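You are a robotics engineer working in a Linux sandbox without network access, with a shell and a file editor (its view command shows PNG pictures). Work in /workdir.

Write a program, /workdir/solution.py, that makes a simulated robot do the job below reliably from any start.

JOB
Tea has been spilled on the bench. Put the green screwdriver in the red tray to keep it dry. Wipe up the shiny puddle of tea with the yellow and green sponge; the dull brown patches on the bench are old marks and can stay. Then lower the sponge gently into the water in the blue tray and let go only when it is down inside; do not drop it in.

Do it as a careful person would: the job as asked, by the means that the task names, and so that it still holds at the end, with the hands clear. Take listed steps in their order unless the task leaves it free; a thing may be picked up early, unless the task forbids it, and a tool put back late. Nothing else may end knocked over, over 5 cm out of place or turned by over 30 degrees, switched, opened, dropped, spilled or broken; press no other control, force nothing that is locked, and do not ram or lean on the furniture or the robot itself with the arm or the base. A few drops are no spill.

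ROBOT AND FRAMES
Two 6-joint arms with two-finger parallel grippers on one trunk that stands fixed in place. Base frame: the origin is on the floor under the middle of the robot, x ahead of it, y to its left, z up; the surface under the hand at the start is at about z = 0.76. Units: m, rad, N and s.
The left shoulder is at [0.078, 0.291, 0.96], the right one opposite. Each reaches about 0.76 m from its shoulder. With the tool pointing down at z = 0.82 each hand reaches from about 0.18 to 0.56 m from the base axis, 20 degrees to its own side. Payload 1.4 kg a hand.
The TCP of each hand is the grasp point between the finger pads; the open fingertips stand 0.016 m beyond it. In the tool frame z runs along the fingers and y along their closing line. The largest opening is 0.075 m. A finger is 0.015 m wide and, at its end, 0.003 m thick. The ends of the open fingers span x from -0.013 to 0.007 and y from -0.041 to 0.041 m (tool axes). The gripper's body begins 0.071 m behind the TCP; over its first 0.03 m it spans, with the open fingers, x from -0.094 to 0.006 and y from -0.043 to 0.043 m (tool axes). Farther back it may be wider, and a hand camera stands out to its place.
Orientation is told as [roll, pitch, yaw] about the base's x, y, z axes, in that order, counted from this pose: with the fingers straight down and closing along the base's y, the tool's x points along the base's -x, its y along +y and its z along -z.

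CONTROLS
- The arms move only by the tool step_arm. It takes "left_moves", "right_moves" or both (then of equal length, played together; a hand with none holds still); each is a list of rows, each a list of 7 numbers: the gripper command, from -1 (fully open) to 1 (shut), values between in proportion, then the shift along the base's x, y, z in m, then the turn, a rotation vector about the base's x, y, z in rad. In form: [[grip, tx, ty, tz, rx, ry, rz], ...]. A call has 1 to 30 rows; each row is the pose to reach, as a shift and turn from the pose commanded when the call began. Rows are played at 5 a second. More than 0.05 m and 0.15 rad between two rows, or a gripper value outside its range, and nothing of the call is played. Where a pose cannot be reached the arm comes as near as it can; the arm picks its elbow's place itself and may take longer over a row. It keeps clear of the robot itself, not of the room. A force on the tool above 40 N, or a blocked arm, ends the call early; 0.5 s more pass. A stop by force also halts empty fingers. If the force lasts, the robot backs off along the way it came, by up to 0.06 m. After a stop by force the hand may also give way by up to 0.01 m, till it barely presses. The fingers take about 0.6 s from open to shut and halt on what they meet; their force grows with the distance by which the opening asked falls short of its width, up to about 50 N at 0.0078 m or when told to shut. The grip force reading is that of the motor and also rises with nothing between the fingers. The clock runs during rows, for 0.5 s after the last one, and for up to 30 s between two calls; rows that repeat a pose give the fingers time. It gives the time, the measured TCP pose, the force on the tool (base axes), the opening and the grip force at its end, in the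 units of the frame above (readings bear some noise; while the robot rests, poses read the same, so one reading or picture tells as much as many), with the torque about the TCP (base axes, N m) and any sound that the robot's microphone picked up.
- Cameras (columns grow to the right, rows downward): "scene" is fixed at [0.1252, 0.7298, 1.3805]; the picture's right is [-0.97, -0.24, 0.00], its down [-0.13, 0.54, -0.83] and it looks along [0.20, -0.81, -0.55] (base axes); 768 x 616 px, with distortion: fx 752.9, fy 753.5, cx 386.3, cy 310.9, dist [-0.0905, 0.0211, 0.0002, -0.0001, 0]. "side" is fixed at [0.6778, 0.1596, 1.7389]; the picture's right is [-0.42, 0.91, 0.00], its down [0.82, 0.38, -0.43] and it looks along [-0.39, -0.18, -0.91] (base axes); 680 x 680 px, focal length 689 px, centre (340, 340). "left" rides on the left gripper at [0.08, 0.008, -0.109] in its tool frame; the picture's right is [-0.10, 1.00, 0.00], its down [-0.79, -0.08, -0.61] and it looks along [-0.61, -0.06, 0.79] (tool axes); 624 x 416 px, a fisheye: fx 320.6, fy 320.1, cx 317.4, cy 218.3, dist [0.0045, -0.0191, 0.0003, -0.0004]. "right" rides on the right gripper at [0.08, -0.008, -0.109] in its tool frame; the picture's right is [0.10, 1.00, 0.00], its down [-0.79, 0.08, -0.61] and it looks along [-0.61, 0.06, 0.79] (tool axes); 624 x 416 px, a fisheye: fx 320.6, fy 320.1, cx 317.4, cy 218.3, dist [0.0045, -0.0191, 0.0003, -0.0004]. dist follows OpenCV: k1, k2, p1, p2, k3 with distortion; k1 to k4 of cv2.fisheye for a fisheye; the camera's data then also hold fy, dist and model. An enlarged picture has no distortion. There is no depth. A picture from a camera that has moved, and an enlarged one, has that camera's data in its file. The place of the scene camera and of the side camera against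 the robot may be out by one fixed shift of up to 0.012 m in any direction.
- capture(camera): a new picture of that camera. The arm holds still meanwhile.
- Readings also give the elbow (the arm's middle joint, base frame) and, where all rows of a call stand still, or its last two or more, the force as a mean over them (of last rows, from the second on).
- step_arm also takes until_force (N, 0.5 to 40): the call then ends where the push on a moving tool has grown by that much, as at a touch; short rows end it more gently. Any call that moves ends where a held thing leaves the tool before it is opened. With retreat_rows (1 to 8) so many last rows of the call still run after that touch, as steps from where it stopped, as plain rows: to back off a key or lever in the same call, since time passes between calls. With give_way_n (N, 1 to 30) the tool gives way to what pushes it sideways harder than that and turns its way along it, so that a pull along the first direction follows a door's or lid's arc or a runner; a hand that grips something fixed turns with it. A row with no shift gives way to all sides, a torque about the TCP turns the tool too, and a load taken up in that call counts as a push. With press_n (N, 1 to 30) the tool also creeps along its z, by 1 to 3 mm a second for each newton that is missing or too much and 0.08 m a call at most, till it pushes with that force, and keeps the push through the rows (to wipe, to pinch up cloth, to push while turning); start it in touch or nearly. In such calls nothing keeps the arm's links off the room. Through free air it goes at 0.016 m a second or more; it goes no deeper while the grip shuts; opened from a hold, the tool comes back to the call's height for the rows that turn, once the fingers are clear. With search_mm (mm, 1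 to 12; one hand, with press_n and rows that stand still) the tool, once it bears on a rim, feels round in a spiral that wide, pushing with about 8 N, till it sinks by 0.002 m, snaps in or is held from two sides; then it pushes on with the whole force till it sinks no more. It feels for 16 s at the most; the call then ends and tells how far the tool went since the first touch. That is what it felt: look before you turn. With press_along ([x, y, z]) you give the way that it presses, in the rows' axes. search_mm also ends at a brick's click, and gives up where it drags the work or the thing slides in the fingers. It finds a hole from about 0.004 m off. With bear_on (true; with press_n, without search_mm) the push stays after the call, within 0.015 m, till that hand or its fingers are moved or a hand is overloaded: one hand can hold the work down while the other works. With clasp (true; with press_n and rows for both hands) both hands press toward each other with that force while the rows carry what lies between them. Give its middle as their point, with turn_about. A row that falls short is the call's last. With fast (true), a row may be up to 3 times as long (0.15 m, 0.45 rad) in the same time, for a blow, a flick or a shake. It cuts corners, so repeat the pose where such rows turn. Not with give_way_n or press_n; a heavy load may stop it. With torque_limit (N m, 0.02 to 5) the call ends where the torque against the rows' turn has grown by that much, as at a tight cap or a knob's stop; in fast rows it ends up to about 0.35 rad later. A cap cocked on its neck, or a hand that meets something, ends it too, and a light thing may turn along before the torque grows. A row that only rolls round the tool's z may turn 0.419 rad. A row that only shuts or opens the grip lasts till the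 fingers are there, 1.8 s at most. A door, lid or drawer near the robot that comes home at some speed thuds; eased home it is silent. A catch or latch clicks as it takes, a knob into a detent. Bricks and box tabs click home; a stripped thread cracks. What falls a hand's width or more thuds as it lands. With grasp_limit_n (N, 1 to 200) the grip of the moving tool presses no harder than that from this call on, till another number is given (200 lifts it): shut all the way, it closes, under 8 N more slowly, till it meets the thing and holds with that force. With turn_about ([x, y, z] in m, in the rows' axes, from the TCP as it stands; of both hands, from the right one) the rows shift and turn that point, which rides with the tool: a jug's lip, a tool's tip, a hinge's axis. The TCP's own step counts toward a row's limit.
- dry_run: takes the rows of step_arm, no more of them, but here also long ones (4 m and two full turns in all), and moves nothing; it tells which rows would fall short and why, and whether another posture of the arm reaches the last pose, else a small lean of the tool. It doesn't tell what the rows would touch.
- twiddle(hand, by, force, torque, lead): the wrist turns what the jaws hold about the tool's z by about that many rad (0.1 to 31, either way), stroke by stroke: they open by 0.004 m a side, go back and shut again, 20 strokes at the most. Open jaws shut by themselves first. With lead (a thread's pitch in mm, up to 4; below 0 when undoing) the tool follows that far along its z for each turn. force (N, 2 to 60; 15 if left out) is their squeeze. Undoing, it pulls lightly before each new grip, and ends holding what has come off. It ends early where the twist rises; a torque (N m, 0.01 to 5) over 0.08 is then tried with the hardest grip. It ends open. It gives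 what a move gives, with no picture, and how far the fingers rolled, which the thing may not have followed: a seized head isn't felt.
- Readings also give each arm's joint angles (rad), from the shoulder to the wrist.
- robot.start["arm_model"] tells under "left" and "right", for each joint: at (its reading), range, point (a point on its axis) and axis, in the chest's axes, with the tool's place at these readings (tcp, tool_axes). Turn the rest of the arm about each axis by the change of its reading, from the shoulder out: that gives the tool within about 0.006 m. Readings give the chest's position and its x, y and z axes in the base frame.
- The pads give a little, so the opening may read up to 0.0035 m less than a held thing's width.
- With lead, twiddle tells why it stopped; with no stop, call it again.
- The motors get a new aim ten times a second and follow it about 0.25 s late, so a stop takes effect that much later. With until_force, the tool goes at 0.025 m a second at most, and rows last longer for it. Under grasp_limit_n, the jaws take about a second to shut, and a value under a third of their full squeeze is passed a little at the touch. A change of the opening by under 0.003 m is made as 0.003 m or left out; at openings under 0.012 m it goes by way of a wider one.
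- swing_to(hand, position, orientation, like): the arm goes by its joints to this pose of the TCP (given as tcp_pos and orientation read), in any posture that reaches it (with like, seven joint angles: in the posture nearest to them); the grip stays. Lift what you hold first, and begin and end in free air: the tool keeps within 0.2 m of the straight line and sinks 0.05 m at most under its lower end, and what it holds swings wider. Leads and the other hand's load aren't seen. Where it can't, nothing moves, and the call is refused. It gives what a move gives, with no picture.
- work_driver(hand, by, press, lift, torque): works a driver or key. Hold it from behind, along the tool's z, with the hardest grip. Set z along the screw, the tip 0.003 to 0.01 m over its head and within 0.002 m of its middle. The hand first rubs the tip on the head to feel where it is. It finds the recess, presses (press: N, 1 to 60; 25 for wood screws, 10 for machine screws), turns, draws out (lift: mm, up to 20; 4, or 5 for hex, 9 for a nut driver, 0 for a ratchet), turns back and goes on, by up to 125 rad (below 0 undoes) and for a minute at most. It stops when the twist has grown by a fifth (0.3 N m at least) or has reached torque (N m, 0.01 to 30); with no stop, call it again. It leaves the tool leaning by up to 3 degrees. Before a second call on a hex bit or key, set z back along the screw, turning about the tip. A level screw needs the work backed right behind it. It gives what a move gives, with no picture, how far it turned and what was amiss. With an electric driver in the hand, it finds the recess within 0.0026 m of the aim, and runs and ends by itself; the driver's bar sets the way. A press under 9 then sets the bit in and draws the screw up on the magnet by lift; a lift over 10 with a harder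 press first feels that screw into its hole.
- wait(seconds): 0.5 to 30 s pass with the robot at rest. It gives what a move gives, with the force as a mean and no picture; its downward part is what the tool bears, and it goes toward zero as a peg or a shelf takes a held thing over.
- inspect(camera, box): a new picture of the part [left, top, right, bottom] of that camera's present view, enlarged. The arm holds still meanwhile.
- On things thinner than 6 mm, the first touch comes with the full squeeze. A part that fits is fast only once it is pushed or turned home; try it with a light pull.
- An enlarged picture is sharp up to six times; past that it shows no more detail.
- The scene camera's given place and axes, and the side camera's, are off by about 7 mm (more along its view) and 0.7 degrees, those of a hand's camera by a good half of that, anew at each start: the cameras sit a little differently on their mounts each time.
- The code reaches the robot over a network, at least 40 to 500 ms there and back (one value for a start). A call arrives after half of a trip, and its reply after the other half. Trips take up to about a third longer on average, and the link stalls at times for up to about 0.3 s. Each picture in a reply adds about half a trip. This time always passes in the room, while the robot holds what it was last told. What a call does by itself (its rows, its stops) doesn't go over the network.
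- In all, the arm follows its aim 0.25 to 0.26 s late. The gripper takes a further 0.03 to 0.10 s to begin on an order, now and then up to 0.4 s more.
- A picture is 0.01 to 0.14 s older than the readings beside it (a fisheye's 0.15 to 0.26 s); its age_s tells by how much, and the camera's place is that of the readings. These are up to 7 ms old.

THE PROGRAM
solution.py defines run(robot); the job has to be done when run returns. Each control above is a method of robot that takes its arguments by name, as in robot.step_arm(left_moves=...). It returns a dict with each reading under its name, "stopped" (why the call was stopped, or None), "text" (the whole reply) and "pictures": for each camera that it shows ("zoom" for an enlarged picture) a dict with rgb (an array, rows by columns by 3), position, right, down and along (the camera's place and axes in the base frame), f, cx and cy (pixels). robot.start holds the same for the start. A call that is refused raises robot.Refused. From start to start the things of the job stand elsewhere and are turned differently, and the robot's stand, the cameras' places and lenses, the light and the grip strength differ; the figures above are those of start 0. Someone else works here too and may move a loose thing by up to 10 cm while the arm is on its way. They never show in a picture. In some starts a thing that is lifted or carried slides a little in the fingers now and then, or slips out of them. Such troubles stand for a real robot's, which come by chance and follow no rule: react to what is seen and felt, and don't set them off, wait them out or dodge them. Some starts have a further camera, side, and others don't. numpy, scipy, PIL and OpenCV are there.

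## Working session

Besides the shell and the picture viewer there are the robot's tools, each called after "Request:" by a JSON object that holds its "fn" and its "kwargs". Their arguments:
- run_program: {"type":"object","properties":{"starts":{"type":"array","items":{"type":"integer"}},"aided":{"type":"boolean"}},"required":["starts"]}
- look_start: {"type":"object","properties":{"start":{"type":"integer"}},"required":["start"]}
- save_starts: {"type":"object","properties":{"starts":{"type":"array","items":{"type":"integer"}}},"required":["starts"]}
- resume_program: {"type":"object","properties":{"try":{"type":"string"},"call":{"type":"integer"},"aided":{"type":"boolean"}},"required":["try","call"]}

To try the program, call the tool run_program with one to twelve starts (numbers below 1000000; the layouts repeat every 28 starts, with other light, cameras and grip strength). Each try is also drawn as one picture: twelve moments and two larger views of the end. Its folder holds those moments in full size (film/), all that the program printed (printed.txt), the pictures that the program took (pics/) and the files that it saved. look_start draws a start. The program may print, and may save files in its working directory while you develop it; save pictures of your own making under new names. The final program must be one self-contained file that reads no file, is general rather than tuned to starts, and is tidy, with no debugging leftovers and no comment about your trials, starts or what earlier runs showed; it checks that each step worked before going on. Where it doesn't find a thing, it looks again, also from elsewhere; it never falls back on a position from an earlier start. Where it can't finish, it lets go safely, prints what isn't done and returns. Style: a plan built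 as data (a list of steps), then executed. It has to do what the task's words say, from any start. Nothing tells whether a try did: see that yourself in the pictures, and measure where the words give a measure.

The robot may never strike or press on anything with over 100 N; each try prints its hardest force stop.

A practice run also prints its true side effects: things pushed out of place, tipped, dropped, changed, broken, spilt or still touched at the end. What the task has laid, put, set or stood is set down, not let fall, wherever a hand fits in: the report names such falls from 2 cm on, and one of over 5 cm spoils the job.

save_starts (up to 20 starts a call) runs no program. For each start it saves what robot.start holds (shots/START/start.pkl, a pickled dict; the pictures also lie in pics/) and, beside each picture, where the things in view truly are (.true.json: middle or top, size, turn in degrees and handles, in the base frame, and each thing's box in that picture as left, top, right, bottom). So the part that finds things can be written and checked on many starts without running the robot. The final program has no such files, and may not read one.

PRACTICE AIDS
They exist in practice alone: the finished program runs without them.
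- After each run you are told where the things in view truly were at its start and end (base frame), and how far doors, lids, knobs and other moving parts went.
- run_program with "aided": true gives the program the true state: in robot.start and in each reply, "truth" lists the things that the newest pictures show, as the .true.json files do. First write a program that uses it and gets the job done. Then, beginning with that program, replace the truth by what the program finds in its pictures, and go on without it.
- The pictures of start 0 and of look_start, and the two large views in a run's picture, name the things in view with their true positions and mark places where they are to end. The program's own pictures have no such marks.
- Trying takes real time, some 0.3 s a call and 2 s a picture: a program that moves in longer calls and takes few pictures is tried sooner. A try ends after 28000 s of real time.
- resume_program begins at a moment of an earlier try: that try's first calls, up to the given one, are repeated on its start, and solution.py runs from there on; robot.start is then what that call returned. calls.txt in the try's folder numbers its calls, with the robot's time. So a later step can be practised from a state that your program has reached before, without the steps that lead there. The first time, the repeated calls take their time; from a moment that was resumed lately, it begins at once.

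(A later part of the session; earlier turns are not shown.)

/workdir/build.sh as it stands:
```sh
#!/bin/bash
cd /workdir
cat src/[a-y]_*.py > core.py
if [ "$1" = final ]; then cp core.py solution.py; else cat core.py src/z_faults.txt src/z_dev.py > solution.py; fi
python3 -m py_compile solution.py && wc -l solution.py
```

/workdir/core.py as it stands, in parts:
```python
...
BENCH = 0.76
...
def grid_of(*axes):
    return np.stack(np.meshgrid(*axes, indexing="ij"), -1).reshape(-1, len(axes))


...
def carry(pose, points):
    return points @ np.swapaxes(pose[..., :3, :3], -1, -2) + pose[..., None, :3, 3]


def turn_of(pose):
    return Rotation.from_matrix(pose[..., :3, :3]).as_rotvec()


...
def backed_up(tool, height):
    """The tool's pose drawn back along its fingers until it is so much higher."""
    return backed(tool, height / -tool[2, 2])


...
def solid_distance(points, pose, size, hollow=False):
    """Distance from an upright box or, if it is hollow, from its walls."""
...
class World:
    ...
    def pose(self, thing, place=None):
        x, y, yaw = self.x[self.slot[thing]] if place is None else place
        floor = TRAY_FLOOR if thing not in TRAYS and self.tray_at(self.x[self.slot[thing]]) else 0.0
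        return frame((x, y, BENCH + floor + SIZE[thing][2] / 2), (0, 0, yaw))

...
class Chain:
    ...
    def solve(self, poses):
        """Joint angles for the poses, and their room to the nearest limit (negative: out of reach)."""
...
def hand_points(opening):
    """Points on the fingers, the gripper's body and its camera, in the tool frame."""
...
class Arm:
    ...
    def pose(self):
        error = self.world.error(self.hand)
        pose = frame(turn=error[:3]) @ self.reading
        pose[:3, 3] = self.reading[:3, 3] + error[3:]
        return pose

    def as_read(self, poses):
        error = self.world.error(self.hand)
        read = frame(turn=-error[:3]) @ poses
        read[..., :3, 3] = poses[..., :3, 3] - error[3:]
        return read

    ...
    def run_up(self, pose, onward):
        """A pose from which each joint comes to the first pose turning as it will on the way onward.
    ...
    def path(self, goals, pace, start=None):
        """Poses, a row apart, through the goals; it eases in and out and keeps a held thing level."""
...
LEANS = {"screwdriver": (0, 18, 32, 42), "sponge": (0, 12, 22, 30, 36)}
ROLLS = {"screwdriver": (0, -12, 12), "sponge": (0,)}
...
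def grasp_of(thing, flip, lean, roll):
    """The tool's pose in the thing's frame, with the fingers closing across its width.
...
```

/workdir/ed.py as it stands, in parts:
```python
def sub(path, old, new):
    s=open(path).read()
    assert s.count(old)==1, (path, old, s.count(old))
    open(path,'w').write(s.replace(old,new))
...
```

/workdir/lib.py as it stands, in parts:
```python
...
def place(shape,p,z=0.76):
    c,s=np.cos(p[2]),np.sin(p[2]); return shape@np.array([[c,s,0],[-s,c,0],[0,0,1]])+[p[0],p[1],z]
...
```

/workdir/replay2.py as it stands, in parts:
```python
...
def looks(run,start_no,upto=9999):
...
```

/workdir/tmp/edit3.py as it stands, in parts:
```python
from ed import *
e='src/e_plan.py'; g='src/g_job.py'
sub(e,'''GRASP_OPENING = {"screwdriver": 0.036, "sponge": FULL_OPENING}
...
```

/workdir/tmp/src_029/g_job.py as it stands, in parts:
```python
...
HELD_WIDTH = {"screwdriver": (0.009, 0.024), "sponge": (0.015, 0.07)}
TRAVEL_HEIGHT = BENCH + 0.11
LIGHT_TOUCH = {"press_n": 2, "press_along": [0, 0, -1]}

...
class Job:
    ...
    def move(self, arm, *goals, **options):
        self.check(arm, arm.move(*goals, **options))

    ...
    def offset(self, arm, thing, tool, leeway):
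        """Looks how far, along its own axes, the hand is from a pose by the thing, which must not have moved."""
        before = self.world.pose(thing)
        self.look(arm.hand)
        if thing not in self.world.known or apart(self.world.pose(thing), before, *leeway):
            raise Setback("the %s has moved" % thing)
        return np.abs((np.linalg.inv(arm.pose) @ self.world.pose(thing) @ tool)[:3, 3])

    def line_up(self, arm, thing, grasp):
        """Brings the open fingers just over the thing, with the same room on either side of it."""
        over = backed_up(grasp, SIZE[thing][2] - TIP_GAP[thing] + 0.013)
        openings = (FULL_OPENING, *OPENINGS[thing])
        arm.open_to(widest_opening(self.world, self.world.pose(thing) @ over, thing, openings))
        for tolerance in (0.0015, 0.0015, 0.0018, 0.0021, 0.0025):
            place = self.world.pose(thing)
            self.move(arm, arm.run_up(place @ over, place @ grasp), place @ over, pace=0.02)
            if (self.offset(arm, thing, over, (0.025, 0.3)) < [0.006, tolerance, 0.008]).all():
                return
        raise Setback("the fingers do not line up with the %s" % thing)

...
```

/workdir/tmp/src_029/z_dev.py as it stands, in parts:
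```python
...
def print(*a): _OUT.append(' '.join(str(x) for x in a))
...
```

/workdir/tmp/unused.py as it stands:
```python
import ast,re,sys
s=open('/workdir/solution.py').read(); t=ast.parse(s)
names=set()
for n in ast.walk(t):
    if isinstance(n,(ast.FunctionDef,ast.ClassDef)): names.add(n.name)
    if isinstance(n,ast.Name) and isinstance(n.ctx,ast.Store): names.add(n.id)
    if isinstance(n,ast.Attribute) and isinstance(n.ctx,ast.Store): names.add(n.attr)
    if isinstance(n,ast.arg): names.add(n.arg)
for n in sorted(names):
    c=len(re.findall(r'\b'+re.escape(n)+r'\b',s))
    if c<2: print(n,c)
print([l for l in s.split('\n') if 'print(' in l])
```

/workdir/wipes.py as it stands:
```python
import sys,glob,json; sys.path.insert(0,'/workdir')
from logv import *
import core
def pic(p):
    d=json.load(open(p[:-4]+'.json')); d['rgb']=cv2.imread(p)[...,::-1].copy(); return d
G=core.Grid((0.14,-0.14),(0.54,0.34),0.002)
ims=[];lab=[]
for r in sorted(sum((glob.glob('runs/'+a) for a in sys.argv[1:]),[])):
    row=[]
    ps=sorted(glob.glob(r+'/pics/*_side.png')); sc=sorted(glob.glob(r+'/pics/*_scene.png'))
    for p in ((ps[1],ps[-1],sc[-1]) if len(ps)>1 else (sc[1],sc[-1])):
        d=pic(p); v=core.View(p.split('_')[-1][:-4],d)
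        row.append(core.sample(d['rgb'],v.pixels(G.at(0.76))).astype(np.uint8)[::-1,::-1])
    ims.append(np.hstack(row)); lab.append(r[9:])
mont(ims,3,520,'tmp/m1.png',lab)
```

```bash
cd /workdir && cat > tmp/t_176.py <<'EOF'
import sys; sys.path.insert(0,'/workdir')
import numpy as np, core as C, replay2
np.set_printoptions(precision=1,suppress=True,linewidth=200)
grasp=None
for n,job in replay2.looks('030_start176',176,90):
    if 'left' in job.views: continue
    a=job.arms['right']; w=job.world; place=w.pose('screwdriver')
    opts=[C.grasp_of('screwdriver',*o) for o in np.radians(C.grid_of([0,180],C.LEANS['screwdriver'],C.ROLLS['screwdriver']))]
    k=np.argmin([np.linalg.norm(C.turn_of(place@g@np.linalg.inv(a.pose))) for g in opts]); grasp=opts[k]
    over=C.backed_up(grasp,0.016+0.013)
    off=(np.linalg.inv(a.pose)@place@over)
    j,room=a.chain.solve(a.as_read(np.array([place@over,a.run_up(place@over,place@grasp)])))
    gap=C.solid_distance(C.carry(a.as_read(np.array([place@over,a.run_up(place@over,place@grasp)])),C.hand_points(0.075)),*C.BEAM).min(-1)
    print(n,k,'off',off[:3,3]*1000,np.degrees(C.turn_of(off)),'dj',np.degrees(a.joints-j[0]),'room',room.round(2),'gap',gap*1000,'runup',(a.run_up(place@over,place@grasp)-place@over)[:3,3]*1000)
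EOF
python3 tmp/t_176.py
```

```text
11 0 off [-4.9 10.7 61.2] [-1.7 -0.4 -1.4] dj [-1.4 -9.4 -7.3 16.   1.6  0. ] room [0.6 0.6] gap [13.6 21.4] runup [-1.6 -2.2 29.5]
15 0 off [ 1.  -4.4 21.1] [0.4 0.1 0.7] dj [ 0.8 -4.1 -1.8  6.  -0.3  0.1] room [0.6 0.7] gap [12.7 24.7] runup [ 4.1 -8.1 30.9]
19 0 off [ 0.6 -1.9 11.5] [0.7 0.5 0.3] dj [-0.2 -2.4 -0.9  3.2 -0.9 -0.5] room [0.6 0.6] gap [12.8 18.6] runup [-3.8 -1.8 29.6]
23 0 off [-0.7 -2.9 11.6] [ 0.8  0.3 -0. ] dj [-0.2 -2.4 -0.9  3.5 -0.8 -0.2] room [0.6 0.6] gap [12.6 20.3] runup [-1.6 -2.1 29.6]
27 0 off [-0.7 -2.9 11.4] [ 0.8  0.3 -0.1] dj [-0.2 -2.3 -0.9  3.5 -0.8 -0.1] room [0.6 0.7] gap [12.5 24.7] runup [ 4.2 -8.1 30.9]
31 0 off [-0.6 -2.9 11.3] [0.8 0.3 0.2] dj [-0.1 -2.3 -0.9  3.5 -0.8 -0.3] room [0.6 0.6] gap [12.5 13.6] runup [-8.5  5.5 29. ]
45 0 off [-5.1 11.2 62.7] [-2.3 -0.8 -1.7] dj [-0.9 -9.5 -7.5 16.3  2.3  0.9] room [0.6 0.7] gap [13.5 21.3] runup [-1.6 -2.3 29.5]
49 0 off [-3.2  4.   4.6] [-0.8 -0.7  0.2] dj [-0.4 -0.7 -0.5  1.4  1.  -0.7] room [0.6 0.7] gap [12.8 20.6] runup [-1.7 -2.2 29.5]
53 0 off [-0.5 -1.1 11.7] [0.5 0.7 0.2] dj [-0.5 -2.7 -0.6  3.  -0.8 -0.6] room [0.6 0.6] gap [12.8 11.6] runup [-10.7   5.8  29.1]
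57 0 off [-0.4  1.7  9.4] [-0.4  0.2 -0.2] dj [-0.2 -1.9 -0.8  2.3  0.3 -0. ] room [0.6 0.7] gap [12.8 20.5] runup [-1.7 -2.2 29.6]
61 0 off [-1.4 -1.6  8.7] [0.7 0.2 0.2] dj [-0.3 -1.8 -0.6  2.7 -0.7 -0.6] room [0.6 0.6] gap [13.  11.8] runup [-10.7   5.7  29.1]
65 0 off [-1.5 -5.4 14.7] [0.7 0.  1.1] dj [ 0.5 -3.3 -0.7  4.4 -0.5 -0.6] room [0.6 0.6] gap [12.9 11.6] runup [-10.7   5.8  29. ]
79 0 off [-6.5 10.7 63.3] [-2.4 -0.4 -1.7] dj [ -1.2 -10.3  -7.   16.2   2.1   0.5] room [0.6 0.6] gap [13.4 17.9] runup [-4.5 -0.  30.3]
83 0 off [-1.7  1.6  5.8] [ 0.1  0.2 -0.7] dj [-0.8 -1.2 -0.4  1.5 -0.2 -0.1] room [0.6 0.7] gap [12.7 20.5] runup [-1.7 -2.2 29.5]
```

```bash
cd /workdir && PYTHONPATH=. python3 - <<'EOF'
from ed import *
sub('src/g_job.py','''        for tolerance in (0.0015, 0.0015, 0.0018, 0.0021, 0.0025):
            place = self.world.pose(thing)
            self.move(arm, arm.run_up(place @ over, place @ grasp), place @ over, pace=0.02)
            if (self.offset(arm, thing, over, (0.025, 0.3)) < [0.006, tolerance, 0.008]).all():
                return
''','''        for slack, with_run_up in ((1, True), (1, True), (1.2, True), (1.4, False), (1.7, False), (2, False)):
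            place = self.world.pose(thing)
            run_up = [arm.run_up(place @ over, place @ grasp)] if with_run_up else []
            self.move(arm, *run_up, place @ over, pace=0.02)
            if (self.offset(arm, thing, over, (0.025, 0.3)) < slack * LINED_UP[thing]).all():
                return
''')
sub('src/g_job.py','''TRAVEL_HEIGHT = BENCH + 0.11
''','''LINED_UP = {"screwdriver": np.array([0.006, 0.002, 0.01]), "sponge": np.array([0.006, 0.0015, 0.009])}
TRAVEL_HEIGHT = BENCH + 0.11
''')
EOF
./build.sh; python3 wipes.py '030_*' && cp tmp/m1.png tmp/m_w.png && python3 ends.py '030_*' && python3 -c "
import cv2,numpy as np
a=cv2.imread('tmp/m_w.png'); b=cv2.imread('tmp/m1.png'); b=cv2.resize(b,None,fx=0.75,fy=0.75); w=max(a.shape[1],b.shape[1])
cv2.imwrite('tmp/m1.png',np.vstack([np.pad(x,((0,0),(0,w-x.shape[1]),(0,0))) for x in (a,b)]))"
```

```text
1490 solution.py
```

View /workdir/tmp/m1.png

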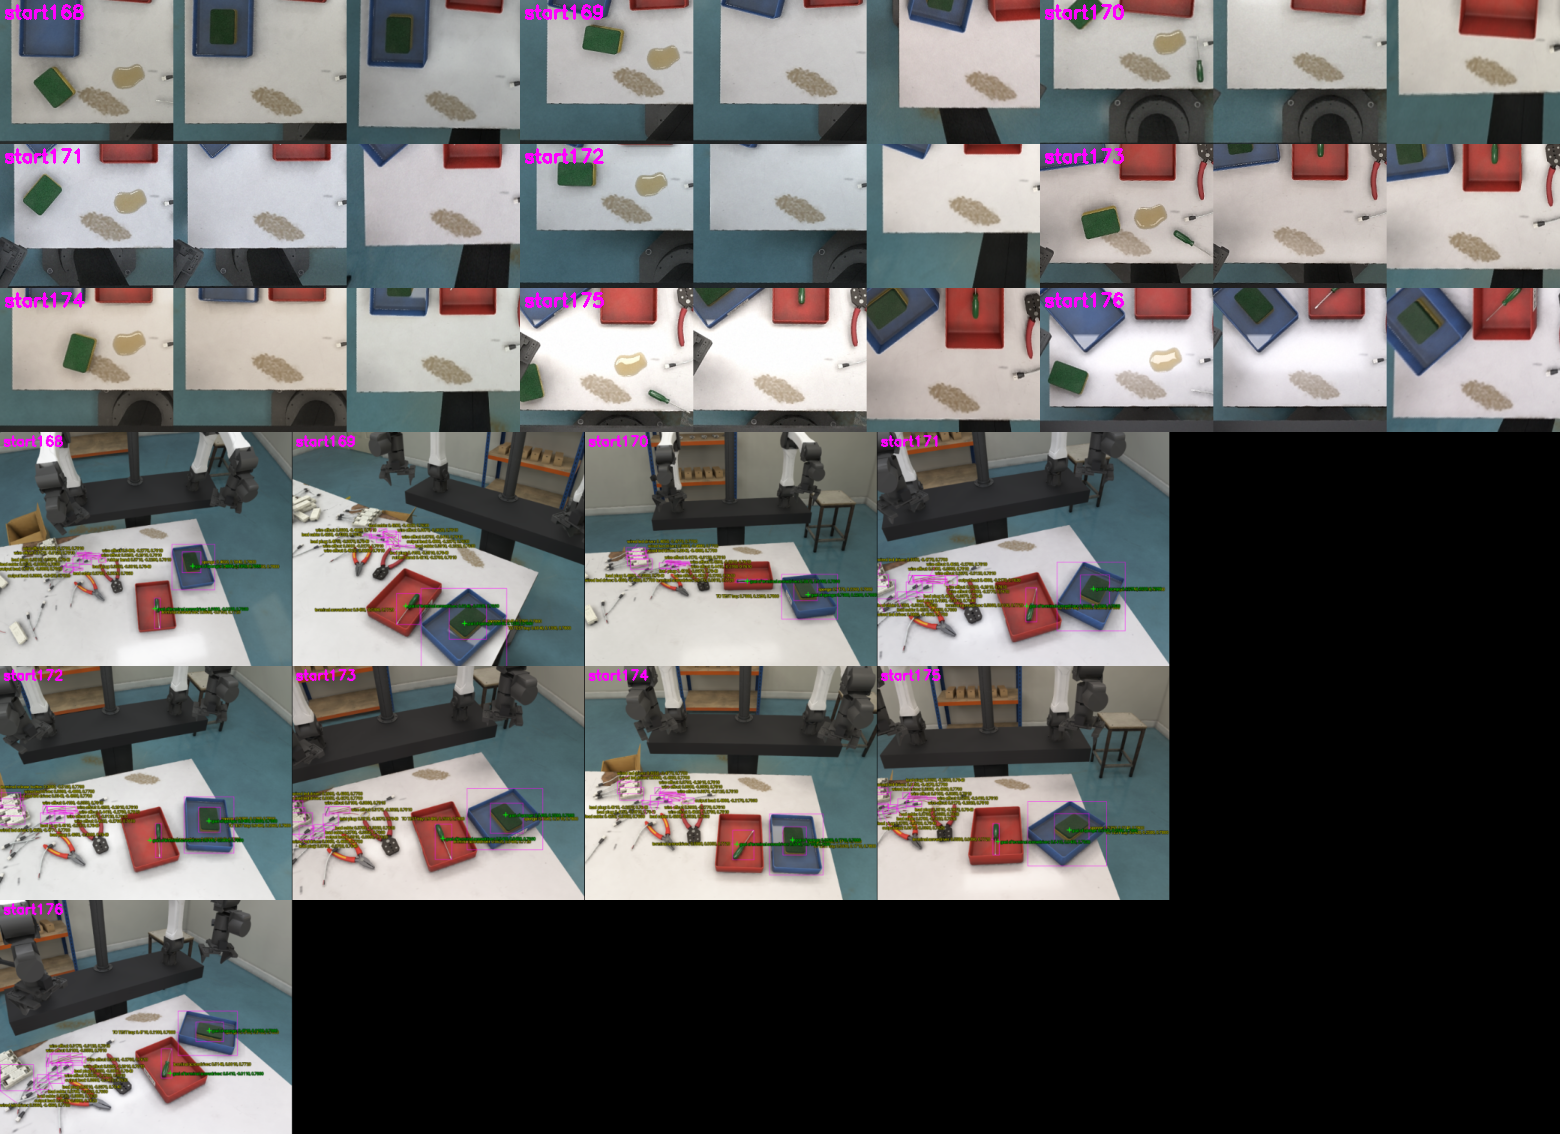

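Request:
{"fn": "run_program", "kwargs": {"starts": [176,36], "aided": true}}

```text
start 176: the program ran to its end; ended at 199 s after 134 calls; force stops 0; side effects: none; picture: runs/032_start176/film.png
truly, at the start (base frame, m): terminal screwdriver middle [0.236, -0.152, 0.768], turned 81.0 degrees; tray reject top [0.54, -0.01, 0.763], turned 0.0 degrees; sponge middle [0.279, 0.245, 0.776]; TO TEST tray middle [0.471, 0.21, 0.78], turned -139.0 degrees; lead plug middle [0.328, -0.131, 0.764], turned to 0.0 degrees (shut 0.0, open 75.0); lead cable middle [0.341, -0.182, 0.763], turned to -0.0 degrees (shut 0.0, open 75.0); output lead middle [0.358, -0.217, 0.763], turned -141.0 degrees; rubber band middle [0.371, -0.229, 0.761], turned -90.0 degrees; wire offcut middle [0.341, -0.276, 0.761], turned -90.0 degrees; wire offcut middle [0.352, -0.276, 0.761], turned -90.0 degrees; crimping pliers middle [0.467, -0.17, 0.766], turned 12.0 degrees; wire offcut middle [0.329, -0.291, 0.761], turned -90.0 degrees; crimping pliers handle middle [0.471, -0.198, 0.766], turned to 0.0 degrees (shut 0.0, open 32.0); wire offcut middle [0.317, -0.312, 0.761], turned -90.0 degrees; lead plug middle [0.365, -0.3, 0.764], turned to -0.1 degrees (shut 0.0, open 75.0); lead plug middle [0.351, -0.337, 0.764], turned to -0.1 degrees (shut 0.0, open 75.0)
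truly, at the end (base frame, m): terminal screwdriver middle [0.515, 0.001, 0.772], turned 134.0 degrees; tray reject top [0.542, -0.01, 0.763], turned 0.0 degrees; sponge middle [0.468, 0.204, 0.78]; TO TEST tray middle [0.471, 0.21, 0.78], turned -139.0 degrees; wire offcut middle [0.31, -0.355, 0.761], turned -90.0 degrees; wire offcut middle [0.317, -0.312, 0.761], turned -90.0 degrees; lead plug middle [0.351, -0.337, 0.764], turned to -0.1 degrees (shut 0.0, open 75.0); wire offcut middle [0.329, -0.291, 0.761], turned -90.0 degrees; wire offcut middle [0.341, -0.276, 0.761], turned -90.0 degrees; lead plug middle [0.365, -0.3, 0.764], turned to -0.1 degrees (shut 0.0, open 75.0); wire offcut middle [0.352, -0.276, 0.761], turned -90.0 degrees; lead cable middle [0.378, -0.352, 0.763], turned to -0.1 degrees (shut 0.0, open 75.0); lead cable middle [0.373, -0.385, 0.763], turned to -0.1 degrees (shut 0.0, open 75.0); output lead middle [0.399, -0.347, 0.762], turned -10.0 degrees; output lead middle [0.391, -0.389, 0.762], turned -153.0 degrees; wired led driver middle [0.336, -0.456, 0.77], turned 16.0 degrees
truly, parts that move: lead plug turns from 0 (shut) to 75 (open) degrees: 0 at the start, 0 to 0 on the way, 0 at the end; lead cable turns from 0 (shut) to 75 (open) degrees: -0 at the start, -0 to -0 on the way, -0 at the end; crimping pliers handle turns from 0 (shut) to 32 (open) degrees: 0 at the start, 0 to 0 on the way, 0 at the end; lead plug turns from 0 (shut) to 75 (open) degrees: -0.1 at the start, -0.1 to -0.1 on the way, -0.1 at the end; lead plug turns from 0 (shut) to 75 (open) degrees: -0.1 at the start, -0.1 to -0.1 on the way, -0.1 at the end; lead cable turns from 0 (shut) to 75 (open) degrees: -0.1 at the start, -0.1 to -0.1 on the way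, -0.1 at the end; lead cable turns from 0 (shut) to 75 (open) degrees: -0.1 at the start, -0.1 to -0.1 on the way, -0.1 at the end; lead plug turns from 0 (shut) to 75 (open) degrees: -0 at the start, -0 to -0 on the way, -0 at the end
 t [197.3]

start 36: the program ran to its end; ended at 185 s after 126 calls; force stops 0; side effects: none; picture: runs/032_start36/film.png
truly, at the start (base frame, m): terminal screwdriver middle [0.236, -0.152, 0.768], turned 81.0 degrees; tray reject top [0.54, -0.01, 0.763], turned 0.0 degrees; sponge middle [0.279, 0.245, 0.776]; TO TEST tray middle [0.471, 0.21, 0.78], turned -139.0 degrees; lead plug middle [0.328, -0.131, 0.764], turned to 0.0 degrees (shut 0.0, open 75.0); lead cable middle [0.341, -0.182, 0.763], turned to -0.0 degrees (shut 0.0, open 75.0); output lead middle [0.358, -0.217, 0.763], turned -141.0 degrees; rubber band middle [0.371, -0.229, 0.761], turned -90.0 degrees; crimping pliers middle [0.467, -0.17, 0.766], turned 12.0 degrees; wire offcut middle [0.34, -0.277, 0.761], turned -90.0 degrees; wire offcut middle [0.352, -0.276, 0.761], turned -90.0 degrees; crimping pliers handle middle [0.471, -0.198, 0.766], turned to 0.0 degrees (shut 0.0, open 32.0); wire offcut middle [0.329, -0.291, 0.761], turned -90.0 degrees; lead plug middle [0.365, -0.301, 0.764], turned to -0.1 degrees (shut 0.0, open 75.0); wire offcut middle [0.317, -0.312, 0.761], turned -90.0 degrees; REJECT tray middle [0.54, -0.01, 0.78], turned 0.0 degrees
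truly, at the end (base frame, m): terminal screwdriver middle [0.513, 0.001, 0.772], turned 135.0 degrees; tray reject top [0.54, -0.011, 0.763], turned 0.0 degrees; sponge middle [0.467, 0.205, 0.78]; TO TEST tray middle [0.471, 0.21, 0.78], turned -139.0 degrees; wire offcut middle [0.317, -0.312, 0.761], turned -90.0 degrees; wire offcut middle [0.31, -0.356, 0.761], turned -90.0 degrees; lead plug middle [0.351, -0.337, 0.764], turned to -0.1 degrees (shut 0.0, open 75.0); wire offcut middle [0.329, -0.291, 0.761], turned -90.0 degrees; lead plug middle [0.365, -0.301, 0.764], turned to -0.1 degrees (shut 0.0, open 75.0); wire offcut middle [0.34, -0.277, 0.761], turned -90.0 degrees; wire offcut middle [0.352, -0.276, 0.761], turned -90.0 degrees; lead cable middle [0.378, -0.352, 0.763], turned to -0.1 degrees (shut 0.0, open 75.0); lead cable middle [0.373, -0.385, 0.763], turned to -0.1 degrees (shut 0.0, open 75.0); output lead middle [0.399, -0.347, 0.762], turned -10.0 degrees; output lead middle [0.391, -0.389, 0.762], turned -153.0 degrees; lead plug middle [0.375, -0.42, 0.764], turned to -0.0 degrees (shut 0.0, open 75.0)
truly, parts that move: lead plug turns from 0 (shut) to 75 (open) degrees: 0 at the start, 0 to 0 on the way, 0 at the end; lead cable turns from 0 (shut) to 75 (open) degrees: -0 at the start, -0 to -0 on the way, -0 at the end; crimping pliers handle turns from 0 (shut) to 32 (open) degrees: 0 at the start, 0 to 0 on the way, 0 at the end; lead plug turns from 0 (shut) to 75 (open) degrees: -0.1 at the start, -0.1 to -0.1 on the way, -0.1 at the end; lead plug turns from 0 (shut) to 75 (open) degrees: -0.1 at the start, -0.1 to -0.1 on the way, -0.1 at the end; lead cable turns from 0 (shut) to 75 (open) degrees: -0.1 at the start, -0.1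 to -0.1 on the way, -0.1 at the end; lead cable turns from 0 (shut) to 75 (open) degrees: -0.1 at the start, -0.1 to -0.1 on the way, -0.1 at the end; lead plug turns from 0 (shut) to 75 (open) degrees: -0 at the start, -0 to -0 on the way, -0 at the end
 t [183.3]
```

```bash
cd /workdir && ./build.sh final && wc -l solution.py && awk 'length>120' solution.py | wc -l && python3 tmp/unused.py; cp solution.py tmp/final_033.py; diff tmp/final_029.py solution.py
```

```text
1413 solution.py
1413 solution.py
0
['            print("The %s lies in the %s where no hand fits; it is left there." % (thing, tray))', '            print("Setback:", setback)', '            print("Not done:", words)', '        print("Done:", words)']
982a983
> LINED_UP = {"screwdriver": np.array([0.006, 0.002, 0.01]), "sponge": np.array([0.006, 0.0015, 0.009])}
1219c1220
<         for tolerance in (0.0015, 0.0015, 0.0018, 0.0021, 0.0025):
---
>         for slack, with_run_up in ((1, True), (1, True), (1.2, True), (1.4, False), (1.7, False), (2, False)):
1221,1222c1222,1224
<             self.move(arm, arm.run_up(place @ over, place @ grasp), place @ over, pace=0.02)
<             if (self.offset(arm, thing, over, (0.025, 0.3)) < [0.006, tolerance, 0.008]).all():
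---
>             run_up = [arm.run_up(place @ over, place @ grasp)] if with_run_up else []
>             self.move(arm, *run_up, place @ over, pace=0.02)
>             if (self.offset(arm, thing, over, (0.025, 0.3)) < slack * LINED_UP[thing]).all():
```

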